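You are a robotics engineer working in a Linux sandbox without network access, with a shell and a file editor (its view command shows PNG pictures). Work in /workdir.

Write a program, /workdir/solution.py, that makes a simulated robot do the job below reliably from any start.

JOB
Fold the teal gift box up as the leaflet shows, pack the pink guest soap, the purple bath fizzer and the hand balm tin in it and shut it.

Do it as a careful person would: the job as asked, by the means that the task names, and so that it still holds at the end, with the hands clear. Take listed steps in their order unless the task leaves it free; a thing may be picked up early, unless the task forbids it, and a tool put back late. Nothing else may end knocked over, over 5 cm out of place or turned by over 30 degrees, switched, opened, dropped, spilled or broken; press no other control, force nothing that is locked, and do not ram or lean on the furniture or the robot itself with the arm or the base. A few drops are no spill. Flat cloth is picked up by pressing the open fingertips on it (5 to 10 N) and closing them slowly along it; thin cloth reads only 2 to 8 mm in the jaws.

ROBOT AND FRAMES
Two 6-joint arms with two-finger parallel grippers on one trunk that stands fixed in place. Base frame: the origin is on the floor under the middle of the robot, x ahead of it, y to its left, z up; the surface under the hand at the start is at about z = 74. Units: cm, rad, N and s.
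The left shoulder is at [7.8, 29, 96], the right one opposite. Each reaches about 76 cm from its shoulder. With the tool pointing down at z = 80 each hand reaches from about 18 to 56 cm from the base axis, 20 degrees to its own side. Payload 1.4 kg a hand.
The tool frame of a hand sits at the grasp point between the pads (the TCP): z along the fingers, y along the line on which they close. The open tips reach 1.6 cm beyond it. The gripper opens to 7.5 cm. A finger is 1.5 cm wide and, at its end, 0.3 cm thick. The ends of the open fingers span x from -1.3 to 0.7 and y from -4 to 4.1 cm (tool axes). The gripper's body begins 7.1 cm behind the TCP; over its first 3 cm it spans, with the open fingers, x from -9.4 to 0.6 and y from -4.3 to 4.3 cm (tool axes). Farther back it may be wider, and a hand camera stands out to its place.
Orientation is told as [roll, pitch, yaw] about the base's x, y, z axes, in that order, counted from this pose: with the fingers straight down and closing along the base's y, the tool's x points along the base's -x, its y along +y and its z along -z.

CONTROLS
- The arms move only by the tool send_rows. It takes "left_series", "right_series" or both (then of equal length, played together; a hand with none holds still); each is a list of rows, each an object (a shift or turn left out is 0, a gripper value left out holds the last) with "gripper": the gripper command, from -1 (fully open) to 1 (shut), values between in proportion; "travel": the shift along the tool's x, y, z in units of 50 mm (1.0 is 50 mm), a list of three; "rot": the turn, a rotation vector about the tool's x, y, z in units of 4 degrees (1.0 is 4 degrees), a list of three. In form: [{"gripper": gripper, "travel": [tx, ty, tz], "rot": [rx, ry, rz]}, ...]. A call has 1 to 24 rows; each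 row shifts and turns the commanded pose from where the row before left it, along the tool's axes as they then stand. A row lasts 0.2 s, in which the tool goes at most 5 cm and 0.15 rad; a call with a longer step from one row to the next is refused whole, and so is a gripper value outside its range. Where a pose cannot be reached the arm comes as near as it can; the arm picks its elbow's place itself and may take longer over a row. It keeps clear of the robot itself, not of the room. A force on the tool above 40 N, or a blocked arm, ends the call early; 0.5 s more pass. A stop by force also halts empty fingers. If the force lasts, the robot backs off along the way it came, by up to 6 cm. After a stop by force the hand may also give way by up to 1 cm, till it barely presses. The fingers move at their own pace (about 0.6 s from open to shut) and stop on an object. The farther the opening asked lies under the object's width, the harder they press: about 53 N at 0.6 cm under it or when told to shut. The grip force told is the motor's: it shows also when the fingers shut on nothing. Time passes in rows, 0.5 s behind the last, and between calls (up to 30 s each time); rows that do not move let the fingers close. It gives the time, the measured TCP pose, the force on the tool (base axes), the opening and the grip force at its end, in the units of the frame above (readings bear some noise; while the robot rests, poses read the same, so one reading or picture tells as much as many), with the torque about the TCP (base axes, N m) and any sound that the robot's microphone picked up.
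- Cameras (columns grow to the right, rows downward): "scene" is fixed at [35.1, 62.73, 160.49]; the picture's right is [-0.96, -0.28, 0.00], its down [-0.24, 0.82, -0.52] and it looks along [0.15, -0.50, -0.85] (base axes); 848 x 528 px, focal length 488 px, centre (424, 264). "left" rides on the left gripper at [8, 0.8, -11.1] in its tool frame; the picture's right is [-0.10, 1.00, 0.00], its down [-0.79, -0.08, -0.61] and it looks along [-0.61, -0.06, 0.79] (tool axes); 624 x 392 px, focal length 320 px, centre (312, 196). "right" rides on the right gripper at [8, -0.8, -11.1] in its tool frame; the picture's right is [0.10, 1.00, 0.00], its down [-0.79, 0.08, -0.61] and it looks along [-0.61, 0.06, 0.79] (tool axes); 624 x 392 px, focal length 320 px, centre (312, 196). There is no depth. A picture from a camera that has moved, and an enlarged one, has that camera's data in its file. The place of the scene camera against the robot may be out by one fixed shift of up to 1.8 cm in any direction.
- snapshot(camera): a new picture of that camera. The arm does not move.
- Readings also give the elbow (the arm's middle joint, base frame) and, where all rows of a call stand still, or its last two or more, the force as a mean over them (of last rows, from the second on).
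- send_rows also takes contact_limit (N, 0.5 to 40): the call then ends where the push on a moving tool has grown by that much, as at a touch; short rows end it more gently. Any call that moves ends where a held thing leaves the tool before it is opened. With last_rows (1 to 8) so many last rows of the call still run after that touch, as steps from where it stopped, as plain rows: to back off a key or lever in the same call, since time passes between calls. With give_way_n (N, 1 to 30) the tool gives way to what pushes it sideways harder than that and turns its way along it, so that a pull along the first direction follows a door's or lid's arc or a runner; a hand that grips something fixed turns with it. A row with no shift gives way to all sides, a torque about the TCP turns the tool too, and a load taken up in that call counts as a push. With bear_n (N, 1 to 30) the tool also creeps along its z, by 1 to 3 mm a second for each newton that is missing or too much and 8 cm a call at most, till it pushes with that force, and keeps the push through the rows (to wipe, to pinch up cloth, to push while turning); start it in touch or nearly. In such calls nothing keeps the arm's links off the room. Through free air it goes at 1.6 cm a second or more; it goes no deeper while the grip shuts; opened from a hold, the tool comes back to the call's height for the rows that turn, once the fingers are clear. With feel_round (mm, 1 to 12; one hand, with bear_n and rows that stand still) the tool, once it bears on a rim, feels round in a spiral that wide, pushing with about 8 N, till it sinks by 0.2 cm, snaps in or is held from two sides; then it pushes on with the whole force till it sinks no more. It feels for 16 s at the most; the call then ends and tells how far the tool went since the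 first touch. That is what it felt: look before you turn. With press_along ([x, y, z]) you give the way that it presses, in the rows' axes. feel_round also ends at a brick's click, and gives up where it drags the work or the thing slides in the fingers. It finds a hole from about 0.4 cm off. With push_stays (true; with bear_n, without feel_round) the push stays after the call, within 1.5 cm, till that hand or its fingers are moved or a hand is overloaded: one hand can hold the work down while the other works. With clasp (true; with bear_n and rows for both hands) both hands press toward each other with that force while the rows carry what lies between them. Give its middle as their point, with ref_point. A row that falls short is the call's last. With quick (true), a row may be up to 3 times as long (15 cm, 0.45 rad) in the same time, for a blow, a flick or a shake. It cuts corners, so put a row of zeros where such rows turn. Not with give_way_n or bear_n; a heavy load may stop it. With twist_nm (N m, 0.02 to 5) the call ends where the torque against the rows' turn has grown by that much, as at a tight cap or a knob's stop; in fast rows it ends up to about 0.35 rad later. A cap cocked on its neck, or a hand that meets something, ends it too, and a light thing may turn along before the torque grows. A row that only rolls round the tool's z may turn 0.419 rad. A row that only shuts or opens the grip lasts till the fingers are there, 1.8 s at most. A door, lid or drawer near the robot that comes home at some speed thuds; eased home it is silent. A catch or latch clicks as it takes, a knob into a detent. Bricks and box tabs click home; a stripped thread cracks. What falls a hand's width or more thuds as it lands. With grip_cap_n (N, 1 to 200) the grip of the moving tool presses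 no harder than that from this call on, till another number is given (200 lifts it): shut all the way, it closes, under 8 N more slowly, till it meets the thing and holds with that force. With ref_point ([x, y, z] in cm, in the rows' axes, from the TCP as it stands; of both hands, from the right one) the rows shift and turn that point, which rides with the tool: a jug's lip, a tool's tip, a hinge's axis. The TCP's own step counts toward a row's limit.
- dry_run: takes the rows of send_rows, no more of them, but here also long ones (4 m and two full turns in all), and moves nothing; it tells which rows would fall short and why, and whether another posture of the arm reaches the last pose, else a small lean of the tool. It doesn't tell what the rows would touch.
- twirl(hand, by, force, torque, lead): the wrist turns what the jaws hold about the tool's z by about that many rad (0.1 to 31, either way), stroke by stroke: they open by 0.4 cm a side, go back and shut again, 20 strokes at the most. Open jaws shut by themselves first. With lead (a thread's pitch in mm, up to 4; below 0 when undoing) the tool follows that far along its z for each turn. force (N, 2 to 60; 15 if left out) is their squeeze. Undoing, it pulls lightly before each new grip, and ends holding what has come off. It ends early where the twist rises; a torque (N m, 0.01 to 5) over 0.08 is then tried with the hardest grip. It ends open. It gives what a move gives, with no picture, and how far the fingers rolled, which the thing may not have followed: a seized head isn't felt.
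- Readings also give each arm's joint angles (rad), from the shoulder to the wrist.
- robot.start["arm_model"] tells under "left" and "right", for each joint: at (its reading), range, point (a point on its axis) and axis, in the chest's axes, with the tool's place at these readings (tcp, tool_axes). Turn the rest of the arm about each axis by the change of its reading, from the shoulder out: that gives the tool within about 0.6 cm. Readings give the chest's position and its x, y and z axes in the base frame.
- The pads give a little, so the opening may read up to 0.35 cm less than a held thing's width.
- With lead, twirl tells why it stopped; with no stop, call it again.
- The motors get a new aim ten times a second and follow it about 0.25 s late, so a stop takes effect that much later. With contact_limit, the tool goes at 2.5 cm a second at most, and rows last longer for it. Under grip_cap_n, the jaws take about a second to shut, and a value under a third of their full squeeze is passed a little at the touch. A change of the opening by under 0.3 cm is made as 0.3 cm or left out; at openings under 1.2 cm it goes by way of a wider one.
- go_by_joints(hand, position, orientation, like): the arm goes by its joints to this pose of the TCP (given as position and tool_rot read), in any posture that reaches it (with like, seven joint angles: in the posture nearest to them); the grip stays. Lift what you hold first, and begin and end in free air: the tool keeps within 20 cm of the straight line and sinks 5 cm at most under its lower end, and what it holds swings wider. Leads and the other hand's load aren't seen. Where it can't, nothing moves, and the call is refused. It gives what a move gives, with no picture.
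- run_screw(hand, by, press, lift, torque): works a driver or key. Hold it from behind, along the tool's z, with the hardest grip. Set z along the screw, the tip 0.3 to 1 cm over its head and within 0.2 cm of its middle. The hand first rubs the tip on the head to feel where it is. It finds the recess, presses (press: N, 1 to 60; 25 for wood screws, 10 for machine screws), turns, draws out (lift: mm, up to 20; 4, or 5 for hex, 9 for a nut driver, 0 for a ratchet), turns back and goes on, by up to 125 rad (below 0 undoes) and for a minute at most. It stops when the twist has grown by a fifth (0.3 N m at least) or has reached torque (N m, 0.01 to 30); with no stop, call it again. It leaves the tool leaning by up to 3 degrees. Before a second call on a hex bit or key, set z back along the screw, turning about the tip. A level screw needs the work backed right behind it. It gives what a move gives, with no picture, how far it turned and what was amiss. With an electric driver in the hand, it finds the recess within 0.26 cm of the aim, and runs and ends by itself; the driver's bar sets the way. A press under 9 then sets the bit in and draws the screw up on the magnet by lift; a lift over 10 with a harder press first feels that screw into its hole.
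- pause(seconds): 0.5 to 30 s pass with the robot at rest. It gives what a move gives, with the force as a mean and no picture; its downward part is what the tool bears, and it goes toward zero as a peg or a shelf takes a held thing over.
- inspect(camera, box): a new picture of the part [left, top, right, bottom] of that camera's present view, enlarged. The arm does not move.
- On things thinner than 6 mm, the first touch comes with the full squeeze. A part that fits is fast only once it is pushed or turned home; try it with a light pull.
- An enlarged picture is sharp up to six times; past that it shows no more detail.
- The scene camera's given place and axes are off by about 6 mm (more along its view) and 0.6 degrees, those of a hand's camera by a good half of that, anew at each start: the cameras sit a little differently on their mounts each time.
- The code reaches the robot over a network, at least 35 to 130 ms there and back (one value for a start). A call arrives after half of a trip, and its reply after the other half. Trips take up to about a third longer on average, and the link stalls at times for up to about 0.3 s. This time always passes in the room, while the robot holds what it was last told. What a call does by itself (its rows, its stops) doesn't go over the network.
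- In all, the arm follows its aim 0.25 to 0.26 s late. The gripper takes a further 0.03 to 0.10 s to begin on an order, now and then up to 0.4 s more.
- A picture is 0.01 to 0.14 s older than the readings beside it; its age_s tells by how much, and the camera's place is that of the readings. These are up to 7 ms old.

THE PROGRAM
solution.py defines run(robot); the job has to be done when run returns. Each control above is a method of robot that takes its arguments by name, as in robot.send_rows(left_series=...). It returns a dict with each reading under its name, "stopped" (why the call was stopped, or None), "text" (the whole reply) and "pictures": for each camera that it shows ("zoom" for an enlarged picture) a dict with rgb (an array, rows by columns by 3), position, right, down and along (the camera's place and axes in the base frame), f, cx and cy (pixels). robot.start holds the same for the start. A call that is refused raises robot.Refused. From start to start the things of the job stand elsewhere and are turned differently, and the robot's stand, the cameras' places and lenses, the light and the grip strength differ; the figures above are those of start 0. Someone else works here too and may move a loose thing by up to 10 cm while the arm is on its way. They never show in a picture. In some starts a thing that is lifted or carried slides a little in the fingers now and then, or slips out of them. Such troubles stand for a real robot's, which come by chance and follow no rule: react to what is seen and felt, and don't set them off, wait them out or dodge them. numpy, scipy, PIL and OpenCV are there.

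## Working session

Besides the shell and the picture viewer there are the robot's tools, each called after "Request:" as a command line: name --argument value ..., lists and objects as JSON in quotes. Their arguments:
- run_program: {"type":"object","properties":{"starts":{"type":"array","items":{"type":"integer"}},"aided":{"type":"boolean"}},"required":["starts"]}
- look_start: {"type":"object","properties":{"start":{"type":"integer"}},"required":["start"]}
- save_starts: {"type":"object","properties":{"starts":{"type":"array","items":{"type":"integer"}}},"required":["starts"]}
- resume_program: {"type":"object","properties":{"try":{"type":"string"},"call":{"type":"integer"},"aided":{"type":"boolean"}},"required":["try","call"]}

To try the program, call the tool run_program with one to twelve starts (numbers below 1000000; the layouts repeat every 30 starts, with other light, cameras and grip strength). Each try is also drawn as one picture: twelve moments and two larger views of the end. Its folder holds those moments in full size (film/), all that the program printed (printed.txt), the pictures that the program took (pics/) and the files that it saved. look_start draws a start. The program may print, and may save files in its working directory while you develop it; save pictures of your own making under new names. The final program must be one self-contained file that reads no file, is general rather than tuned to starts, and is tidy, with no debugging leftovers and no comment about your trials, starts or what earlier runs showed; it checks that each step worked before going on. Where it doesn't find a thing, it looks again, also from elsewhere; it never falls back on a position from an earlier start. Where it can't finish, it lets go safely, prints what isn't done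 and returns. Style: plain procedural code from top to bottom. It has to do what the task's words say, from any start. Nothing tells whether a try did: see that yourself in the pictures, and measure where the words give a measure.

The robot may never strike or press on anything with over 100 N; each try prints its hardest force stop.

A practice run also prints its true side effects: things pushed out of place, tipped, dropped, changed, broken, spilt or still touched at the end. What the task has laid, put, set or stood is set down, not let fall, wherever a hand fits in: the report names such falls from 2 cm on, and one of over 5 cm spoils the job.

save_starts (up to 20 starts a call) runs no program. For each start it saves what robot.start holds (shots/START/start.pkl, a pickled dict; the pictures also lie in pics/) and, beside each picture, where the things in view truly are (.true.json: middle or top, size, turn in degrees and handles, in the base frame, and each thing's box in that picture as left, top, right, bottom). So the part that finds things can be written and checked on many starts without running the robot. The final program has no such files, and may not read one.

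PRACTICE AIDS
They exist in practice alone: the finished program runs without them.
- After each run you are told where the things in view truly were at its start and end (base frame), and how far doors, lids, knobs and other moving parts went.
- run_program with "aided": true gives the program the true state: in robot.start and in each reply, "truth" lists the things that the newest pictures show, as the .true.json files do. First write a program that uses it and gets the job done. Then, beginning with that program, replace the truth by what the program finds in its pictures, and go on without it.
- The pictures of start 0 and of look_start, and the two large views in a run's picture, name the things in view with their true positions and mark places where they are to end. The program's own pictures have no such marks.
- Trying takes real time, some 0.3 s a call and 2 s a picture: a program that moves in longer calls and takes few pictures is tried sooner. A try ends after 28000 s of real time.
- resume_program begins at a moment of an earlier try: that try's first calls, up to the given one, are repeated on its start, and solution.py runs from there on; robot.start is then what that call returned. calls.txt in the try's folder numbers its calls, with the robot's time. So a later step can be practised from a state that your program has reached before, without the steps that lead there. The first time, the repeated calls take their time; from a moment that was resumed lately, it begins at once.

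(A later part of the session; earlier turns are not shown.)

```bash
cd /workdir && cat exph.py
```

```text
import pickle
np.set_printoptions(precision=2,suppress=True,linewidth=200)
LOG=open('log.txt','w')
def log(*a): print(*a,file=LOG,flush=True)
SHORT={'left side':'side-','right side':'side+','left front ear':'fe-','right front ear':'fe+','left back ear':'be-','right back ear':'be+','front wall':'front','wall top':'top','inner wall':'inner','back wall':'back','lid':'lid','left lid wing':'wing-','right lid wing':'wing+','lid flap':'flap'}
class Count:
    def __init__(s,robot,n=0): s.r=robot; s.n=n; s.start=robot.start; s.Refused=robot.Refused; s.truth={}; s.note(robot.start)
    def note(s,r):
        for t in r.get('truth',[]): s.truth[t['name']]=t
        for l in r.get('text','').split('\n'):
            if any(w in l.lower() for w in ('click','thud','sound','heard','crack')): log('  SOUND',l[:200])
    def __getattr__(s,k):
        f=getattr(s.r,k)
        def g(**kw):
            s.n+=1; r=f(**kw); s.note(r); return r
        return g
def save(rig,name):
    pickle.dump(({k:v for k,v in rig.items() if k!='robot'},rig['robot'].n,rig['robot'].truth),open(f'cp_{name}.pkl','wb')); log('CP',name,'call',rig['robot'].n,'t',rig['reply']['time_s'])
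def restore(robot,run,name):
    rig,n,truth=pickle.load(open(f'/workdir/runs/{run}/cp_{name}.pkl','rb')); rig.setdefault('mount',{c:np.zeros(6) for c in HANDS+('scene',)}); rig.setdefault('cast',{}); rig['robot']=Count(robot,n); rig['robot'].truth={**truth,**rig['robot'].truth}; rig['reply']=robot.start if 'left_position' in robot.start else rig['reply']
    return rig
def angs(rig): return {SHORT[t['name'][14:]]:t['now'] for t in rig['robot'].truth.values() if 'now' in t}
def ang(rig,n): return angs(rig)[n]
def boxnow(rig,off=(-.77,.31)):
    b=rig['robot'].truth['teal gift box']
    if 'off' in rig: return flat_pose(b['centre'][0]+rig['off'][0],b['centre'][1]+rig['off'][1],b['yaw']+rig['off'][2])
    return flat_pose(b['centre'][0]+off[0]*.96-off[1]*.29,b['centre'][1]+off[0]*.29+off[1]*.96,b['yaw'])
def st(rig,B,tag='',hands=HANDS):
    r=rig['reply']; s=f"{r['time_s']:.0f} {tag}"
    for h in hands:
        s+=f" {h[0].upper()}{apply(inv(B)@actual(rig,h),rig['tip'][h])} F{np.round(B[:3,:3].T@felt(rig,h),1)}"
    b=rig['robot'].truth['teal gift box']; D=inv(B)@boxnow(rig)
    s+=f" box{D[:2,3].round(1)} {yaw_of(D):.0f} t{b['tilt']}"
    A=angs(rig); old=rig.get('old',{})
    s+=' '+' '.join(f"{k}={v:.1f}" for k,v in A.items() if abs(v-old.get(k,0))>.25); rig['old']={k:(v if abs(v-old.get(k,0))>.25 else old.get(k,0)) for k,v in A.items()}
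    log(s)
def zoom(rig,P,half=60):
    sc=rig['scene']; uv=pixels(sc,apply(inv(camera_pose(sc)),np.array([P])))[0]
    rig['robot'].inspect(camera='scene',box=[int(uv[0]-half*1.6),int(uv[1]-half),int(uv[0]+half*1.6),int(uv[1]+half)])
def begin18(robot):
    rig=connect(robot); rig['robot']=Count(robot); rig['scene']=robot.start['pictures']['scene']
    rig['dq']={'left':np.radians([-0.76,1.26,-0.39,2.69,1.25,7.1]),'right':np.radians([0.09,-0.29,1.57,-0.81,-1.15,-5.56])}
    return rig,flat_pose(41.6,11.6,16.8)@pose(None,(-.77,.31,0))
def swing(R,lean,toward): return turn(cross(heading(toward),UP)*np.radians(lean))@R
def lowtip(R,y=0): return np.array([-.55*np.sign(R[2,0]),y,1.6])
def W(B,p,R,F=(0,0,0),tip=TIP,w=None): return (B@tool_at(p,R,tip),B[:3,:3]@np.array(F,float),w)
def P(T,w=None): return (T,NO_PUSH,w)
def tipnow(rig,B,h): return apply(inv(B)@actual(rig,h),rig['tip'][h])
def away(rig,h):
    s=1 if h=='left' else -1
    transit(rig,{h:P(tool_at((36,s*30,92),aim(180,15,0)))})
def hold(rig,B,h,at,R,n=20,z=.3,zt=11):
    tip=rig['tip'][h]=lowtip(R)
    transit(rig,{h:W(B,(*at,z+1.5),R,tip=tip,w=0)},zt)
    glide(rig,{h:[W(B,(*at,z),R,tip=tip),W(B,(*at,z),R,(0,0,-n),tip)]},.8); st(rig,B,'press',[h])
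def arc(rig,B,h,c,o,w,r,R,a0,a1,f0,f1,step=1.0):
    path=[]
    for a in np.linspace(a0,a1,int(abs(a1-a0)/12)+2)[1:]:
        t=np.radians(a); d=o*np.cos(t)+w*np.sin(t); n=w*np.cos(t)-o*np.sin(t)
        path.append(W(B,c+d*r-n*.13,R,n*(f0+(f1-f0)*(a-a0)/(a1-a0)),rig['tip'][h]))
    glide(rig,{h:path},step)
    p=tipnow(rig,B,h)-c
    st(rig,B,f'arc{a1} at{np.degrees(np.arctan2(p@w,p@o))%360:.0f} r{np.hypot(p@w,p@o):.1f}',[h])
def catch(rig,B,h,edge,out,R,w,push):
    o=heading(out); e=np.array([*edge,.13]); s=np.sign(R[:,1]@o)
    tip=rig['tip'][h]=lowtip(R,w/2*s)
    V=lambda p,F=(0,0,0): W(B,p,R,F,tip,w)
    transit(rig,{h:V(e+o*1.8+UP*1.5)},8)
    glide(rig,{h:[V(e+o*1.8-UP*.3),V(e+o*1.8-UP*.3,(0,0,-3))]},1)
    p=tipnow(rig,B,h); q=e-o*1.2; q[2]=p[2]
    glide(rig,{h:[V(p,-2.5*UP-2*o),V(q,-2.5*UP-2.5*o)]},.8); p=tipnow(rig,B,h); st(rig,B,'slide',[h])
    glide(rig,{h:[V(p,-push*o-1.5*UP)]},.8); st(rig,B,'in',[h])
    return tipnow(rig,B,h)
def tilt(rig,B,h,edge,out,R,top=25,L=24.55,push=4.5,w=7.5):
    o=heading(out); cc=catch(rig,B,h,edge,out,R,w,push)-o*L
    def way(a,f):
        t=np.radians(a); d=o*np.cos(t)+UP*np.sin(t); n=UP*np.cos(t)-o*np.sin(t)
        return W(B,cc+d*L,R,n*f-d*push,rig['tip'][h])
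    glide(rig,{h:[way(1,.5),way(5,.8),way(15,1.2),way(top,1.2)]},1); st(rig,B,'tilt',[h])
    glide(rig,{h:[way(15,.6),way(4,0)]},1.5); st(rig,B,'down',[h])
    glide(rig,{h:[W(B,tipnow(rig,B,h)+o*1.5,R,tip=rig['tip'][h])]},1); st(rig,B,'off',[h])
def fold(rig,B,h,c,out,L,R,w=4,push=5,lift_n=1.,r=4.1,w1=2.5,a0=0):
    o=heading(out); s=np.sign(R[:,1]@o); cc=catch(rig,B,h,np.array(c)+o[:2]*L,out,R,w,push)-o*L
    def way(a):
        t=np.radians(a); d=o*np.cos(t)+UP*np.sin(t); n=UP*np.cos(t)-o*np.sin(t); k=np.clip((a-35)/45,0,1); ww=w+k*(w1-w)
        return W(B,cc+d*(L+k*(r-L)),R,n*lift_n*min(.3+a*.25,4.5-k*1)-d*push*np.clip((60-a)/40,0,1),lowtip(R,ww/2*s),ww)
    for aa in ((5,10,15,20),(30,35),(50,60,70,80)):
        glide(rig,{h:[way(a) for a in aa]},.6)
        if aa[-1]==80: rig['tip'][h]=lowtip(R,w1/2*s)
        st(rig,B,f'up{aa[-1]}',[h])
    return cc+UP*.13
LONG={'fe-':'front ear-','fe+':'front ear+','be-':'back ear-','be+':'back ear+'}
def folds(rig): return {LONG.get(k,k):v for k,v in angs(rig).items()}
def pinch_pose(folds,name,point,into,camera):
    z=np.array([*heading(into)[:2],0]); x=cross(UP,z); x*=np.sign(x[:2]@camera)
    return panel_poses(folds)[name]@pose(np.stack([x,cross(z,x),z],1),(*point,THICK/2))
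def back_off(T,d): return T@pose(None,(0,0,-d))
def grip(rig,h,w,cap=None,rows=1):
    T,F,_=aimed(rig,h); rig['aim'][h]=(T,F,w)
    send(rig,{h:[(rig['command'][h],w)]*rows},**({'grip_cap_n':cap} if cap else {}))
    log('  grip',h,rig['reply'][h+'_grip_width'],rig['reply'][h+'_gripper_force'])
def see(rig): rig['robot'].snapshot(camera='scene')
def drag_by_wall(rig,B,B2,h,v=4):
    G=pinch_pose({'side-':ang(rig,'side-')},'side-',(-14.5,v),0,(0,1 if h=='left' else -1)); rig['tip'][h]=TIP
    transit(rig,{h:P(back_off(B@G,4),4)},8); glide(rig,{h:[P(B@G)]},1.5); grip(rig,h,0,25); st(rig,B,'pinched',[h])
    glide(rig,{h:[P(blend(B,B2,t)@G) for t in np.linspace(0,1,5)]},1.2); st(rig,B2,'dragged',[h])
    grip(rig,h,3); glide(rig,{h:[P(back_off(B2@G,4))]},2); st(rig,B2,'left',[h])
def twist_ear(rig,B,h,s,e,tops,lean=15,a0=0,side=86):
    sg='+-'[s<0]; name=('front' if e<0 else 'back')+' ear'+sg; rig['tip'][h]=TIP; S=ang(rig,'side'+sg)
    def G(a,S): return B@(pinch_pose({'side+':S,name:a},name,(14.4,e*10.9),180+e*lean,(0,e)) if s>0 else pinch_pose({'side-':S,name:a},name,(-14.4,e*10.9),0,(0,-e)))
    T=G(a0,side); T[:3,3]=G(0,S)[:3,3]
    transit(rig,{h:P(back_off(T,4),4)},8); glide(rig,{h:[P(T)]},1.5); st(rig,B,'around',[h]); grip(rig,h,0,20); st(rig,B,'pinched',[h])
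    a=a0
    for top in tops:
        glide(rig,{h:[P(G(x,side)) for x in np.linspace(a,top,int(abs(top-a)/15)+2)]},1.5); st(rig,B,f'to{top}',[h]); a=top
    grip(rig,h,3); glide(rig,{h:[P(back_off(G(a,side),4))]},2); st(rig,B,'left',[h])

def look(rig,B,tag='look',half=80): see(rig); zoom(rig,apply(B,(0,-3,2)),half); st(rig,B,tag,[])
def tilt_by_wall(rig,B,h,crease_v,top,v=4):
    G=pinch_pose({'side-':80},'side-',(-14.4,v),0,(0,1 if h=='left' else -1)); rig['tip'][h]=TIP
    transit(rig,{h:P(back_off(B@G,4),4)},8); glide(rig,{h:[P(B@G)]},1.5); grip(rig,h,0,25); st(rig,B,'pinched',[h])
    def way(a,f=2): return (B@about(np.array([0,crease_v,.13]),np.radians([-np.sign(crease_v)*a,0,0]))@G,UP*f,None)
    glide(rig,{h:[way(a) for a in np.linspace(0,top,5)]},1.5); st(rig,B,'tilted',[h])
    glide(rig,{h:[way(a,0) for a in np.linspace(top,0,5)]},1.5); st(rig,B,'down',[h])
    grip(rig,h,3); glide(rig,{h:[P(back_off(B@G,4))]},2); st(rig,B,'left',[h])
def crush(rig,B,h,c,out,R,goal=160,r=4.3):
    o=heading(out); arc(rig,B,h,c,o,UP,r,R,70,138,0,5)
    for f in (12,17,21,25,29):
        p=tipnow(rig,B,h)-c; a=np.degrees(np.arctan2(p@UP,p@o))
        if a>goal: break
        t=np.radians(a+5); n=unit(UP*np.cos(t)-o*np.sin(t)-.3*UP)
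        glide(rig,{h:[W(B,c+r*(o*np.cos(t)+UP*np.sin(t)),R,n*f,rig['tip'][h])]},.8); st(rig,B,f'force{f} from{a:.0f}',[h])
    arc(rig,B,h,c,o,UP,r,R,150,140,3,3); arc(rig,B,h,c,o,UP,r,R,140,75,2,0)
def twist_ear(rig,B,h,s,e,tops,lean=15,a0=None,side=86):
    sg='+-'[s<0]; name=('front' if e<0 else 'back')+' ear'+sg; rig['tip'][h]=TIP; S=ang(rig,'side'+sg); A=folds(rig)[name]
    def G(a,S): return B@(pinch_pose({'side+':S,name:a},name,(14.4,e*10.9),180+e*lean,(0,e)) if s>0 else pinch_pose({'side-':S,name:a},name,(-14.4,e*10.9),0,(0,-e)))
    for a0 in np.arange(A,A+90,4):
        T=G(a0,side); T[:3,3]=G(A,S)[:3,3]
        if best_joints(rig,h,back_off(T,2))[1]<.3: break
    log('  ear',name,A,a0)
    transit(rig,{h:P(back_off(T,4),4.5)},8); glide(rig,{h:[P(T)]},1.5); st(rig,B,'around',[h]); grip(rig,h,0,20); st(rig,B,'pinched',[h])
    a=a0
    for top in tops:
        glide(rig,{h:[P(G(x,side)) for x in np.linspace(a,top,int(abs(top-a)/15)+2)]},1.5); st(rig,B,f'to{top}',[h]); a=top
    grip(rig,h,2.5); glide(rig,{h:[P(back_off(G(a,side),4))]},2); st(rig,B,'left',[h])
def tilt_by_wall(rig,B,h,crease_v,top,v=5.5):
    G=pinch_pose({'side-':85},'side-',(-14.4,v),-22,(0,1)); rig['tip'][h]=TIP
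    transit(rig,{h:P(back_off(B@G,4),4)},8); glide(rig,{h:[P(B@G)]},1.5); grip(rig,h,0,25); st(rig,B,'pinched',[h])
    def way(a,f=2): return (B@about(np.array([0,crease_v,.13]),np.radians([-np.sign(crease_v)*a,0,0]))@G,UP*f,None)
    glide(rig,{h:[way(a) for a in np.linspace(0,top,5)]},1.5); st(rig,B,'tilted',[h])
    glide(rig,{h:[way(a,0) for a in np.linspace(top,0,5)]},1.5); st(rig,B,'down',[h])
    grip(rig,h,3); glide(rig,{h:[P(back_off(B@G,4))]},2); st(rig,B,'left',[h])
def retreat(rig,h,d=6): glide(rig,{h:[P(back_off(actual(rig,h),.5)),P(back_off(actual(rig,h),d))]},2.5)
def under(rig,B,h,edge,out,R,depth=1.5):
    o=heading(out); e=np.array([*edge,0]); tip=rig['tip'][h]=TIP
    V=lambda p,F=(0,0,0): W(B,p,R,F,tip,0)
    glide(rig,{h:[V(e+o*2+UP*2),V(e+o*2),V(e+o*2,(0,0,-2.5))]},1)
    p=tipnow(rig,B,h); q=e-o*depth; q[2]=p[2]
    glide(rig,{h:[V(p,-2*UP-2*o),V(q,-2*UP-2*o)]},.8); st(rig,B,'under',[h])


def begin(robot):
    rig=connect(Count(robot)); p=rig['scene']=dict(robot.start['pictures']['scene']); C=camera_pose(p)
    p['cast']=rig['cast']['scene']=colour_cast(p,C); B,sc=find_blank(p,C); log('scene',B[:2,3],yaw_of(B),sc,p['cast'])
    B=survey(rig,B); b=rig['robot'].truth['teal gift box']
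    rig['off']=np.r_[B[:2,3]-b['centre'][:2],yaw_of(B)-b['yaw']]
    log('box',B[:2,3],yaw_of(B),'off',rig['off'],'t',rig['reply']['time_s'])
    return rig,B
def rise(rig,h,d=5): glide(rig,{h:[P(actual(rig,h)),P(pose(None,(0,0,d))@actual(rig,h))]},2)
ITEMS={'soap':'pink guest soap','fizzer':'purple bath fizzer','tin':'hand balm tin'}
def move_item(rig,name,to,yaw_to=None,z_to=0,h='right'):
    see(rig); t=rig['robot'].truth[ITEMS[name]]; at=np.r_[np.array(t['centre'][:2])+rig['off'][:2],TABLE+.5]; rig['tip'][h]=TIP
    best=None
    for lean in (0,12,24,36):
        for face in ([t['yaw'],t['yaw']+180] if name=='soap' else [180,200,160,220]):
            for tw in (0,180):
                T=tool_at(at,aim(face,lean,face+tw)); q,m=best_joints(rig,h,T)
                f2=face if yaw_to is None else face+wrap(2*(yaw_to-t['yaw']))/2
                T2=tool_at((*to,TABLE+.55+z_to),aim(f2,lean,f2+tw)); q2,m2=best_joints(rig,h,T2)
                if best is None and m<.1 and m2<.1 and min(q[2],q2[2])>.8: best=(T,T2)
    T,T2=best; up=pose(None,(0,0,4))
    transit(rig,{h:P(up@T,7.5)},8); glide(rig,{h:[P(T)]},1.5); grip(rig,h,0,15)
    transit(rig,{h:P(up@T2)},8); glide(rig,{h:[P(T2)]},1.5); grip(rig,h,6.5); glide(rig,{h:[P(up@up@T2)]},3)
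def twist_ear(rig,B,h,s,e,tops,side=88):
    sg='+-'[s<0]; name=('front' if e<0 else 'back')+' ear'+sg; rig['tip'][h]=TIP; S=ang(rig,'side'+sg); A=folds(rig)[name]
    def G(a,S): return B@pinch_pose({'side'+sg:S,name:a},name,((14.85,e*12.1) if s>0 else (-14.4,e*10.9)),90+s*90+(e*6 if s>0 else 0),(0,e*s))
    for a0 in np.arange(A,A+90,4):
        T=G(a0,side); T[:3,3]=G(A,S)[:3,3]
        if best_joints(rig,h,back_off(T,2))[1]<.3: break
    log('  ear',name,A,a0)
    transit(rig,{h:P(back_off(T,4),4.5)},8); glide(rig,{h:[P(T)]},1.5); grip(rig,h,0,20); st(rig,B,'pinched',[h])
    a=a0
    for top in tops:
        glide(rig,{h:[P(G(x,side)) for x in np.linspace(a,top,int(abs(top-a)/15)+2)]},1.5); st(rig,B,f'to{top}',[h]); a=top
    grip(rig,h,2.5); glide(rig,{h:[P(back_off(G(a,side),4))]},2); st(rig,B,'left',[h])

def tilt_by_wall(rig,B,h,crease_v,top,v=4):
    G=pinch_pose({'side-':87},'side-',(-14.4,v),-15 if h=='left' else 15,(0,SIDE[h])); rig['tip'][h]=TIP
    transit(rig,{h:P(back_off(B@G,4),3)},8); glide(rig,{h:[P(B@G)]},1.5); grip(rig,h,0,25); st(rig,B,'pinched',[h])
    def way(a,f=2): return (B@about(np.array([0,crease_v,.13]),np.radians([-np.sign(crease_v)*a,0,0]))@G,UP*f,None)
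    glide(rig,{h:[way(a) for a in np.linspace(0,top,5)]},1.5); st(rig,B,'tilted',[h])
    glide(rig,{h:[way(a,0) for a in np.linspace(top,0,5)]},1.5); st(rig,B,'down',[h])
    grip(rig,h,3); glide(rig,{h:[P(back_off(B@G,4))]},2); st(rig,B,'left',[h])

def crush2(rig,B,h,c,out,R,r=3.5,fs=(7,10,14,20)):
    o=heading(out); arc(rig,B,h,c,o,UP,r,R,80,138,4,6)
    for f in fs:
        p=tipnow(rig,B,h)-c; a=np.degrees(np.arctan2(p@UP,p@o))%360
        t=np.radians(min(a+15,175)); n=unit(UP*np.cos(t)-o*np.sin(t)-.3*UP)
        glide(rig,{h:[W(B,c+r*(o*np.cos(t)+UP*np.sin(t)),R,n*f,rig['tip'][h])]},.8); st(rig,B,f'force{f} from{a:.0f}',[h])
    arc(rig,B,h,c,o,UP,r,R,170,150,3,3); arc(rig,B,h,c,o,UP,r,R,150,80,2,0)
def front_grip(u=0): return tool_at((u,-7.8,3.8),aim(180,10,0))
def grip_side(rig,B,h,s,v=3,lean=25):
    sg='+-'[s<0]; G=pinch_pose({'side'+sg:90},'side'+sg,(14.4*s,v),90+90*s+s*lean*SIDE[h],(0,SIDE[h])); rig['tip'][h]=TIP
    transit(rig,{h:P(back_off(B@G,4),4)},8); glide(rig,{h:[P(B@G)]},1.5); grip(rig,h,0,25); return G
def tip_over(rig,B,h,G,name,top):
    p=PANELS[name]
    def way(a,f=.8): return (B@about(p['crease'],p['axis']*np.radians(-a))@G,UP*f,None)
    ok=glide(rig,{h:[way(a) for a in np.linspace(0,top,5)]},2.5); st(rig,B,'tilted',[h])
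    return ok and glide(rig,{h:[way(a,0) for a in np.linspace(top,0,5)]},2.5)
def let_go(rig,h,w=3,d=4):
    grip(rig,h,w); glide(rig,{h:[P(back_off(aimed(rig,h)[0],d))]},2)
```

```bash
cd /workdir && cat mock.py clear.py design.py dev.py build.py lg.sh mont.py; ./lg.sh 052 | tail -60
```

```text
"""Kinematic stand-in for smoke tests: python3 mock.py START"""
import sys,os,pickle,copy,numpy as np,cv2,time
sys.path.insert(0,'/workdir'); os.makedirs('/tmp/mock',exist_ok=True); os.chdir('/tmp/mock')
import solution as S
from scipy.spatial.transform import Rotation
class Robot:
    class Refused(Exception): pass
    def __init__(s,n,start=None):
        import json
        s.start=pickle.load(open(f'/workdir/shots/{n}/start.pkl','rb')); th=[]
        for c in ['scene','left','right']: th+=json.load(open(f'/workdir/shots/{n}/pics/000_{c}.true.json'))['things']
        s.truth=list({t['name']:t for t in th}.values()); s.start['truth']=s.truth
        b={t['name']:t for t in th}['teal gift box']; s.B=S.flat_pose(*b['centre'][:2],b['yaw']); s.folds={}
        s.arm={h:S.make_arm(s.start,h) for h in S.HANDS}; s.q={h:S.read_joints(s.start,h) for h in S.HANDS}
        s.cmd={h:S.read_pose(s.start,h) for h in S.HANDS}; s.w={h:7.5 for h in S.HANDS}; s.t=0; s.qr=dict(s.q)
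        s.M={h:S.inv(s.cmd[h])@S.camera_pose(s.start['pictures'][h]) for h in S.HANDS}
    def reply(s):
        r={'time_s':s.t,'stopped':None,'text':'','pictures':{},'truth':s.truth}
        for h in S.HANDS:
            T=S.forward(s.arm[h],s.qr[h])[0]; r[h+'_position']=T[:3,3]; r[h+'_tool_rot']=Rotation.from_matrix(T[:3,:3]@np.diag([-1.,1,-1])).as_euler('xyz')
            r[h+'_joint angles']=np.insert(s.qr[h],2,0); r[h+'_grip_width']=max(s.w[h],.22); r[h+'_gripper_force']=0; r[h+'_force']=[0,0,0]
        return r
    def send_rows(s,left_series=None,right_series=None,**kw):
        import clear
        n=len(left_series or right_series); assert 1<=n<=24; g1=g2=99; short=0
        for k in range(n):
            for h,rows in (('left',left_series),('right',right_series)):
                if not rows: continue
                r=rows[k]; tr=np.array(r['travel'])*5; ro=np.radians(np.array(r['rot'])*4); assert np.linalg.norm(tr)<=5.001 and np.linalg.norm(ro)<=.1501,(tr,ro)
                s.cmd[h]=s.cmd[h]@S.pose(S.turn(ro),tr); s.w[h]=(1-r['gripper'])*3.75
                s.q[h],m=S.solve_joints(s.arm[h],s.cmd[h],s.q[h]); short=max(short,m)
            g1=min(g1,clear.links(S,s.arm,s.q))
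        if getattr(s,'rig',None):
            T={h:S.aimed(s.rig,h)[0] for h in S.HANDS}; g2=clear.hands(S,T,s.w)
            for h in S.HANDS: s.qr[h]=S.solve_joints(s.arm[h],T[h],s.q[h])[0]-s.rig['dq'][h] if h in s.rig['aim'] else s.q[h]
        else: s.qr=dict(s.q)
        if g1<2.5 or g2<2.5 or short>.5: print(f'mock t{s.t:.0f} links {g1:.1f} hands {g2:.1f} short {short:.1f}',' < '.join(f'{f.function}:{f.lineno}' for f in __import__('inspect').stack()[2:7] if 'solution' in f.filename and f.function not in ('send','glide')))
        s.t+=.55+.2*n; return s.reply()
    def pause(s,seconds): s.t+=seconds; return s.reply()
    def snapshot(s,camera):
        if 'MOVE' in os.environ:
            for t in s.truth:
                if t['name']=='teal gift box': x,y,a=eval(os.environ['MOVE']); t['centre']=[x,y,74.1]; t['yaw']=a
                if 'now' in t and 'NOW' in os.environ: t['now']=max(t['now'],float(os.environ['NOW']))
        p=dict(s.start['pictures'][camera]); s.t+=.1
        if camera!='scene':
            C=S.forward(s.arm[camera],s.qr[camera])[0]@s.M[camera]; p.update(position=C[:3,3],right=C[:3,0],down=C[:3,1],along=C[:3,2])
        C=S.camera_pose(p); im=np.zeros_like(p['rgb']); im[:]=(160,138,100)
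        for n,T in S.panel_poses(s.folds).items():
            o=S.PANELS[n]['outline']; P=S.apply(S.inv(C)@s.B@T,np.c_[o,np.full(len(o),.13)])
            if (P[:,2]>1).all(): cv2.fillPoly(im,[(S.pixels(p,P)*16).astype(np.int32)],(55,110,115),cv2.LINE_AA,4)
        if camera!='scene':
            for y in (-1,1):
                P=S.apply(S.inv(s.M[camera]),[(.55,y*(s.w[camera]/2+.15),1.6),(.55,y*s.w[camera]/2,-5),(.55,y*(s.w[camera]/2+2),-5)])
                cv2.fillPoly(im,[(S.pixels(p,P)*16).astype(np.int32)],(30,30,30),cv2.LINE_AA,4)
        p['rgb']=im; return {'pictures':{camera:p,'zoom':p},'text':'','time_s':s.t,'truth':s.truth}
    def inspect(s,camera,box): return s.snapshot(camera)
if __name__=='__main__':
    r=Robot(int(sys.argv[1])); t=time.time()
    if len(sys.argv)>2:
        rig=pickle.load(open(f'/workdir/runs/{sys.argv[2]}/cp_{sys.argv[3]}.pkl','rb')); r.truth=list(rig[2].values()); rig=rig[0]
        r.q={h:S.read_joints(rig['reply'],h) for h in S.HANDS}; r.cmd=dict(rig['command']); r.qr=dict(r.q); r.start={**r.start,**r.reply(),'pictures':r.start['pictures']}
    _send=S.send
    def send(rig,*a,**k):
        r.rig=rig; return _send(rig,*a,**k)
    S.send=send
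    S.run(r); print('done',r.t,'cpu',time.time()-t); os.system("grep -E 'MISS|STOP' log.txt | head; tail -%s log.txt"%os.environ.get('N',3))
import numpy as np
from scipy.spatial import cKDTree
src=open('/workdir/design.py').read(); exec(src[src.index('def hand_cloud'):src.index('CL={}')])
CL={}
def hc(w):
    w=round(w)
    if w not in CL: CL[w]=hand_cloud(w)
    return CL[w]
t=np.linspace(0,1,16)[:,None]
def seg(a,b): return a*(1-t)+b*t
def dd(a,b): return np.linalg.norm(a[:,None]-b[None],axis=-1).min()
def links(S,arm,q):
    """clearance by the checker's model (want >=2)"""
    T={};P={}
    for h in S.HANDS: T[h],P[h],_=S.forward(arm[h],q[h])
    part={h:np.vstack([seg(P[h][2],P[h][3]),seg(P[h][3],P[h][4]),seg(P[h][4],P[h][5])]) for h in S.HANDS}
    return min(dd(part['left'],part['right'])-11,*[dd(part[h],S.apply(T[S.other(h)],[(8,0,-12)]))-8 for h in S.HANDS])
def hands(S,T,w): return cKDTree(S.apply(T['left'],hc(w['left']))).query(S.apply(T['right'],hc(w['right'])))[0].min()
from dev import *
from scipy.spatial import cKDTree
START=pickle.load(open('shots/0/start.pkl','rb'))
ARM={h:make_arm(START,h) for h in HANDS}
Q0={h:read_joints(START,h) for h in HANDS}
def hand_cloud(w):
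    pts=[]
    for z in np.arange(1.6,-7.2,-0.6):
        xlo=np.interp(-z,[-1.6,3.2,4.5,5.5,8],[-0.5,-5,-8,-9.4,-9.4])
        t=np.interp(-z,[-1.6,1.5,5.6,7],[0.2,0.7,2.4,4.3])
        for x in np.linspace(xlo,0.6,max(2,int((0.6-xlo)/0.8))):
            for s in (1,-1):
                pts.append((x,s*min(4.5,max(t,w/2+min(t,0.9))),z)); pts.append((x,s*w/2,z))
    for z in (-7.1,-8.6,-10.1):
        for x in np.linspace(-9.4,0.6,9):
            for y in np.linspace(-4.3,4.3,7): pts.append((x,y,z))
    for z in np.arange(-10,-24,-1.5):
        for a in np.arange(0,6.28,0.5): pts.append((-4.4+3.3*np.cos(a),3.3*np.sin(a),z))
    for x in (6.5,8,9.7):
        for y in (-2.1,0,2.1):
            for z in (-10.3,-12,-13.8): pts.append((x,y,z))
    for x in np.arange(0,7,1.2):
        for y in (-1.5,1.5): pts.append((x,y,-13.5))
    return np.array(pts)
CL={}
def cloud(h,T,w):
    if w not in CL: CL[w]=hand_cloud(w)
    return apply(T,CL[w])
def ik(h,T):
    q,miss=solve_joints(ARM[h],T,Q0[h])
    if miss>0.05:
        az=np.arctan2(T[1,3]-ARM[h]['point'][0][1],T[0,3]-6)
        for roll in (-1.5,0,1.5):
            q1=Q0[h].copy(); q1[5]=roll
            q2,m2=solve_joints(ARM[h],T,q1)
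            if m2<miss: q,miss=q2,m2
    r=ARM[h]['range']; marg=np.minimum(q-r[:,0],r[:,1]-q)
    return q,miss,marg
def stretch(h,q):
    _,p,a=forward(ARM[h],q)
    return np.linalg.norm(np.cross(p[3]-p[1],a[1]))
def report(h,T,tag=''):
    q,miss,marg=ik(h,T)
    return f"{tag} {h[0]} miss{miss:.1f} marg{marg.min():.2f}(j{marg.argmin()}) str{stretch(h,q):.1f} q{q}"
def gap(Tl,wl,Tr,wr):
    return cKDTree(cloud('left',Tl,wl)).query(cloud('right',Tr,wr))[0].min()
def box_cloud(B,folds,names=None):
    pts=[]
    for n,T in panel_poses(folds).items():
        if names and n not in names: continue
        o=PANELS[n]['outline']; lo,hi=o.min(0),o.max(0)
        g=np.array([(a,b) for a in np.arange(lo[0]+.01,hi[0],.5) for b in np.arange(lo[1]+.01,hi[1],.5)])
        g=g[inside(g,o)]; pts.append(apply(B@T,np.c_[g,np.full(len(g),.13)]))
    return np.vstack(pts)
if 0:
    for h in HANDS:
        print(ARM[h]['range'].T); T,p,a=forward(ARM[h],Q0[h]); print(Q0[h]); print(apply(inv(T),p)); print(p)
    print(np.linalg.norm(np.cross(p[2]-p[1],a[1])),np.linalg.norm(np.cross(p[3]-p[2],a[1])))
    for y in (0,4,8):
        for f in (180,200,270):
            print(report('right',tool_at((40,y,74.3),aim(f)),f'hold {y} {f}'))
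    for x,y in ((55.7,10),(55.7,15),(53.7,15),(24.3,12),(22,12)):
        s=1 if x>40 else -1
        for f,l2 in ((90,0),(90,20),(90,35),(270,0),(270,20)):
            R=turn(np.array([-1.,0,0])*np.radians(l2))@aim(f,8,180 if s>0 else 0)
            tip=np.array([0,2*np.sign(R[0,1]*s),1.6])
            T=tool_at((x,y,74),R,tip); c=cloud('left',T,4)
            print(report('left',T,f'side {x},{y} f{f} l{l2}'),'minx',c[:,0].min().round(1))
def swing(R,lean,toward): return turn(cross(heading(toward),UP)*np.radians(lean))@R
def lowtip(R,y=0): return np.array([-.55*np.sign(R[2,0]),y,1.6])
STIFF=np.array([80.0,80,80,10,10,10])
def commanded(h,T,tip,F,dq=0):
    q=ik(h,T)[0]; _,p,a=forward(ARM[h],q); J=np.cross(a,apply(T,tip)-p)/100
    return forward(ARM[h],q-dq+J@F/STIFF)[0]
def compl(h,T,tip):
    q=ik(h,T)[0]; _,p,a=forward(ARM[h],q); J=np.cross(a,apply(T,tip)-p)/100
    return 100*J.T@(J/STIFF[:,None])
def check(B,folds,hands,skip=()):
    """hands: {h:(p,R,tip,w,F)} in the box frame"""
    s=''; C={}; A={}
    bc=box_cloud(B,folds); bc=bc[bc[:,2]>TABLE+.6]; tree=cKDTree(bc) if len(bc) else None
    for h,(p,R,tip,w,F) in hands.items():
        T=B@tool_at(p,R,tip); q,miss,marg=ik(h,T); marg[2]=9
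        C[h]=(commanded(h,T,tip,B[:3,:3]@np.array(F,float)),w); A[h]=(T,w)
        c=cloud(h,T,w); far=np.linalg.norm(c-apply(T,tip),axis=1)>2.5
        low=c[(c[:,2]<90)&(c[:,2]>78)]
        s+=f"{h[0]}:el{q[2]:.1f} m{marg.min():.1f}j{marg.argmin()} x{low[:,0].min():.0f} z{c[far,2].min()-74:.1f} b{tree.query(c[far])[0].min() if tree else 9:.1f}{' MISS' if miss>.1 else ''} "
    if len(hands)==2: s+=f"gap{gap(*C['left'],*C['right']):.1f}/{gap(*A['left'],*A['right']):.1f}"
    return s
def holder(p,R,n=20): return ((*p,.3),R,lowtip(R),0,(0,0,-n))
def folder(c,out,L,R,a,w,F,r=None):
    o=heading(out); t=np.radians(a); d=o*np.cos(t)+UP*np.sin(t); n=UP*np.cos(t)-o*np.sin(t)
    return (np.array([*c,.13])+d*(r or L),R,lowtip(R,w/2*np.sign(R[:,1]@o)),w,n*F[0]-d*F[1])
def pinch_pose(folds,name,point,into,camera):
    z=np.array([*heading(into)[:2],0]); x=cross(UP,z); x*=np.sign(x[:2]@camera)
    return panel_poses(folds)[name]@pose(np.stack([x,cross(z,x),z],1),(*point,THICK/2))
def pin(T,w=0): return (T[:3,3],T[:3,:3],np.zeros(3),w,(0,0,0))
import json,glob,pickle,numpy as np,cv2
from PIL import Image
for _f in ['a_core','b_model','c_vis']:
    exec(compile(open(f'/workdir/src/{_f}.py').read(),_f,'exec'))
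np.set_printoptions(precision=2,suppress=True,linewidth=170)
def load(f):
    p=json.load(open(f[:-4]+'.json')); p={k:(np.array(v) if isinstance(v,list) else v) for k,v in p.items()}; p['rgb']=np.array(Image.open(f).convert('RGB')); return p
def true_box(things):
    T={t['name']:t for t in things}; b=T['teal gift box']
    # refine by pivots
    return flat_pose(b['centre'][0],b['centre'][1],b['yaw'])
def start_truth(s):
    th=[]
    for c in ['scene','left','right']: th+=json.load(open(f'/workdir/shots/{s}/pics/000_{c}.true.json'))['things']
    return th
def draw(p,view,folds={},col=(255,0,0),im=None):
    im=p['rgb'].copy() if im is None else im
    for n,T in panel_poses(folds).items():
        o=PANELS[n]['outline']; P=apply(view@T,np.c_[o,np.full(len(o),THICK/2)])
        if (P[:,2]<1).any(): continue
        cv2.polylines(im,[(pixels(p,P)*16).astype(np.int32)],True,col,1,cv2.LINE_AA,4)
    return im
import sys
parts=[open(f'/workdir/src/{f}.py').read() for f in ['a_core','b_model','c_vis','d_move','e_cal']]
parts+=[open(f).read() for f in sys.argv[1:]]
open('/workdir/solution.py','w').write(''.join(parts))
#!/bin/bash
n=$(ls -d /workdir/runs/* | tail -1 | xargs basename | cut -d_ -f1); n=${1:-$n}
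for d in /workdir/runs/${n}_*; do echo "== $d"; sed -E 's/ +/ /g; s/\[ /[/g; s/ \]/]/g' $d/log.txt; grep -A12 Traceback $d/printed.txt | tail -8; done
import sys
from PIL import Image, ImageDraw
def mont(files,out='a.png',cols=2,w=848):
    ims=[Image.open(f).convert('RGB') for f in files]
    ims=[i.resize((w,int(i.height*w/i.width)),Image.LANCZOS) for i in ims]
    h=max(i.height for i in ims); rows=(len(ims)+cols-1)//cols
    W=Image.new('RGB',(w*cols,h*rows))
    for k,i in enumerate(ims):
        ImageDraw.Draw(i).text((4,4),files[k].split('/')[-1],fill=(255,0,0))
        W.paste(i,((k%cols)*w,(k//cols)*h))
    W.save(out)
if __name__=='__main__':
    mont(sys.argv[3:],cols=int(sys.argv[1]),w=int(sys.argv[2]))
== /workdir/runs/052_start48
 grip right 0.23 25.2
436 dragged R[-9.76 3.07 3.58] F[0.2 -0.1 -0.3] box[-0.7 0.1] -1 t0 
442 press L[-0.79 31.46 0.33] F[1.5 -2.1 -16.5] box[0. 0.] 1 t0 
444 tilted R[-9.42 9.8 18.48] F[-0.5 0.3 0.4] box[-0.1 5.7] -0 t36 side-=88.8 back=-2.4 lid=2.5 flap=36.1
454 press L[10.83 24.75 0.2] F[0.9 -1.4 -14.8] box[-0.2 0.] -0 t1 back=-0.8 lid=1.3 wing+=0.2 flap=9.1
 MISS right 1.2 [0.45 0.81 1.17 1.49 0.88 -1.11]
456 tilted R[-4.44 2.74 13.83] F[0.6 0.4 2.4] box[1.2 0.] -1 t33 back=-2.2 wing+=32.9
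 MISS right 1.2 [0.45 0.81 1.17 1.49 0.88 -1.11]
 grip right 3.04 0.2
467 press L[-11.94 24.21 0.65] F[5.2 -5. -28.6] box[-0.4 0.1] -0 t0 side-=89.8 back=-0.1 wing-=-0.0 lid=0.0 wing+=7.7
 grip right 0.23 24.4
477 tilted R[4.13 2.68 14.41] F[0.2 0.5 0.3] box[-2. -0.1] -1 t36 back=-1.9 wing-=35.2 lid=0.4 side+=91.4 be+=81.0
 grip right 3.04 0.1
486 free box[-0.2 -0.1] -1 t0 back=0.0 wing-=8.3 lid=-0.0
CP tilted call 235 t 485.8
493 press R[-1.19 19.09 0.32] F[0.4 0.2 -22.3] box[0. 0.] 0 t0 
500 slide L[-13.71 26.05 0.31] F[5.3 -6.5 -11.1] box[0. 0.] 0 t0 wing-=5.6
501 in L[-13.68 26.19 0.8] F[8.3 -6.4 -10.7] box[0. 0.] 0 t0 wing-=12.2
502 up20 L[-12.32 26.24 3.1] F[8.6 -6.3 -6.7] box[0. 0.] 0 t0 wing-=47.2
503 up35 L[-10.85 26.08 4.25] F[4.8 -3.8 -2.] box[0. 0.] 0 t0 wing-=70.2
505 up80 L[-6.49 25.86 6.31] F[4.9 -5.8 -8.2] box[0. 0.] 0 t0 wing-=33.2
```

```bash
cd /workdir && for r in 039_start48 040_start48 042_start48 044_start48 047_start48; do echo "=== $r"; awk '/^def run\(robot\)/{p=1} p' runs/$r/solution.py; done; ls runs/052_start48 runs/052_start48/film
```

```text
=== 039_start48
def run(robot):
    rig,B=begin(robot); save(rig,'cal')
    transit(rig,{'right':W(B,(-6,-10,14),aim(240,20,40),w=0)}); transit(rig,{'left':W(B,(12,14,14),aim(110,20,300),w=7.5)})
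    see(rig)
    Rf=swing(aim(90,25,270),8,180); Rn=swing(aim(270,30,90),8,0)
    hold(rig,B,'right',(-11.5,-1),aim(270,20,90),12)
    tilt(rig,B,'left',(14.9,2),0,Rf,30)
    rise(rig,'right'); st(rig,B,'free',[]); B=boxnow(rig)
    hold(rig,B,'left',(11.5,1),aim(90,20,270),12)
    tilt(rig,B,'right',(-14.9,-2),180,Rn,30)
    rise(rig,'left'); st(rig,B,'free',[]); B=boxnow(rig); save(rig,'tilted')
    hold(rig,B,'left',(3,2),swing(aim(90,35,270),20,180))
    R=swing(aim(270,30,90),15,0)
    c=fold(rig,B,'right',(-9.65,-3),180,5.25,R)
    crush(rig,B,'right',c,180,R)
    away(rig,'left'); B=boxnow(rig)
    hold(rig,B,'right',(-2,1),swing(aim(270,20,90),30,0))
    R=swing(aim(90,25,270),10,180)
    c=fold(rig,B,'left',(9.65,3),0,5.25,R,w=7)
    crush(rig,B,'left',c,0,R); save(rig,'sides')
=== 040_start48
def run(robot):
    rig=restore(robot,'039_start48','sides'); B=boxnow(rig)
    park(rig,'right'); park(rig,'left')
    move_item(rig,'soap',(33,-34),0); move_item(rig,'fizzer',(43,-35)); park(rig,'right')
    drag_by_wall(rig,B,flat_pose(40,0,0),'left'); see(rig); B=boxnow(rig); log(B[:3,3],yaw_of(B))
    save(rig,'dragged')
    hold(rig,B,'left',(0,17),aim(90,35,270),10)
    twist_ear(rig,B,'right',-1,-1,(160,90)); B=boxnow(rig)
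    twist_ear(rig,B,'right',1,-1,(160,90))
    park(rig,'left'); B=boxnow(rig)
    hold(rig,B,'right',(0,-16.5),aim(270,35,90),12)
    twist_ear(rig,B,'left',1,1,(160,90)); B=boxnow(rig)
    twist_ear(rig,B,'left',-1,1,(160,90))
    save(rig,'ears')
    look(rig,B)
=== 042_start48
def run(robot):
    rig=restore(robot,'040_start48','ears'); B=boxnow(rig); h='right'
    twist_ear(rig,B,'left',1,1,(160,90)); B=boxnow(rig)
    rise(rig,'right'); park(rig,'right')
    hold(rig,B,'left',(0,17),aim(90,35,270),10)
    twist_ear(rig,B,'right',1,-1,(160,90)); B=boxnow(rig)
    save(rig,'ears')
    hold(rig,B,h,(1,-11.3),aim(270,42,90),18)
    tilt_by_wall(rig,B,'left',-8.15,38)
    R=swing(aim(180,25,90),8,0); retreat(rig,h); rig['tip'][h]=TIP
    transit(rig,{h:W(B,(-2,-22,6),R,w=0)}); rig['robot'].snapshot(camera='right'); st(rig,B,'seen',[h]); B=boxnow(rig)
    hold(rig,B,'left',(2,2),aim(90,40,270),22)
    under(rig,B,h,(-2,-19.1),270,R)
    c=np.array([-2,-8.15,.13])
    for a0,a1 in ((0,40),(40,80)):
        arc(rig,B,h,c,heading(270),UP,9.3,R,a0,a1,2,2)
    if ang(rig,'front')<50: return
    R=aim(180,14,0); s=np.sign(R[1,1]); p=tipnow(rig,B,h)
    glide(rig,{h:[W(B,p,R,(0,2,0))]},1)
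    tip=rig['tip'][h]=lowtip(R,4.0*s)
    glide(rig,{h:[W(B,p+(0,.3,0),R,(0,2,0),tip,7.5)]},.6); st(rig,B,'opened',[h])
    save(rig,'front')
    c=np.array([-2,-8.15,5.43])
    for a0,a1,f in ((-10,25,5),(25,55,7),(55,70,7)):
        arc(rig,B,h,c,UP,heading(90),3.8,R,a0,a1,f,f)
    save(rig,'over')
    retreat(rig,'left',12); st(rig,B,'alone',[h])
    for a0,a1,f in ((70,85,8),(85,100,9),(100,115,9),(115,130,8)):
        arc(rig,B,h,c,UP,heading(90),3.8,R,a0,a1,f,f)
    save(rig,'down'); rig['robot'].snapshot(camera='right')
    p=tipnow(rig,B,h)
    for wd,z,f in ((5,2.6,6),(3.5,2,5),(2,1.8,3),(1.2,1.8,2)):
        rig['tip'][h]=lowtip(R,(wd/2+.1)*s)
        glide(rig,{h:[W(B,(-2,min(p[1],-8.3+wd),z),R,(0,0,-f),rig['tip'][h],wd)]*2},.6); st(rig,B,f'close{wd} {rig["reply"]["right_grip_width"]} {rig["reply"]["right_gripper_force"]}',[h])
    grip(rig,h,0,30); st(rig,B,'shut',[h]); save(rig,'shut')
    rig['robot'].snapshot(camera='right')
    grip(rig,h,2); st(rig,B,'open',[h])
=== 044_start48
def run(robot):
    rig=restore(robot,'042_start48','over'); B=boxnow(rig); h='right'
    R=aim(180,14,0); s=np.sign(R[1,1]); tip=rig['tip'][h]
    retreat(rig,'left',12); park(rig,'left'); st(rig,B,'alone',[h])
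    def way(b,f):
        r=3.5+1.0*max(b,0)/90; t=np.radians(b); v=-7.3+r*np.cos(t); wd=v+8.3+np.interp(b,(0,30),(1,0))
        return W(B,(-2.4,v,5.5-r*np.sin(t)),R,(0,0,-f),lowtip(R,wd/2*s),wd)
    for bs in (((-10,8),(5,9),(20,9)),((35,9),(50,9),(65,9)),((72,5),(72,0))):
        ws=[way(b,f) for b,f in bs]; w=ws[-1]; rig['tip'][h]=lowtip(R,w[2]/2*s)
        glide(rig,{h:ws},.5,grip_cap_n=55); st(rig,B,f'b{bs[-1]} w{w[2]:.1f} {rig["reply"]["right_grip_width"]} {rig["reply"]["right_gripper_force"]}',[h])
    save(rig,'down')
    p=tipnow(rig,B,h); rig['tip'][h]=lowtip(R)
    glide(rig,{h:[W(B,(p[0],-7.8,p[2]),R,tip=lowtip(R),w=0)]*3}); st(rig,B,f'shut {rig["reply"]["right_grip_width"]} {rig["reply"]["right_gripper_force"]}',[h]); save(rig,'shut')
    log(rig['reply']['text'][:600])
    rig['robot'].snapshot(camera='right')
    grip(rig,h,2); st(rig,B,'open',[h])
    if ang(rig,'inner')+ang(rig,'top')>172:
        retreat(rig,h,10); rig['robot'].snapshot(camera='right'); st(rig,B,'gone',[h]); save(rig,'tray')
=== 047_start48
def run(robot):
    rig=restore(robot,'044_start48','tray'); B=boxnow(rig); h='right'
    R=aim(180,14,0); tip=rig['tip'][h]=lowtip(R)
    glide(rig,{h:[W(B,(-1,-7.8,7),R,tip=tip,w=3.5),W(B,(-1,-7.8,1.8),R,tip=tip,w=3.5)]},1.2); st(rig,B,'around',[h]); tab(rig)
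    grip(rig,h,0,14,2); st(rig,B,f'cap',[h]); tab(rig)
    for f in (8,14,20,26):
        glide(rig,{h:[W(B,(-1,-7.8,1.3),R,(0,0,-f),tip)]*2},.8); st(rig,B,f'f{f}',[h]); tab(rig)
    if ang(rig,'top')<82:
        glide(rig,{h:[W(B,(-1,-7.8,.5),R,(0,0,-3),tip)]*2},.8)
        for cap in (8,6,4):
            grip(rig,h,0,cap,3); st(rig,B,f'cap{cap}',[h]); tab(rig)
    grip(rig,h,3); st(rig,B,'open',[h]); tab(rig); retreat(rig,h,10); rig['robot'].snapshot(camera='right'); st(rig,B,'gone',[h]); save(rig,'tray')
runs/052_start48:
calls.txt
cp_tilted.pkl
film
film.png
log.txt
pics
printed.txt
solution.py

runs/052_start48/film:
00_424s.png
01_424s.png
02_436s.png
03_436s.png
04_460s.png
05_460s.png
06_468s.png
07_468s.png
08_486s.png
09_486s.png
10_505s.png
11_505s.png
```

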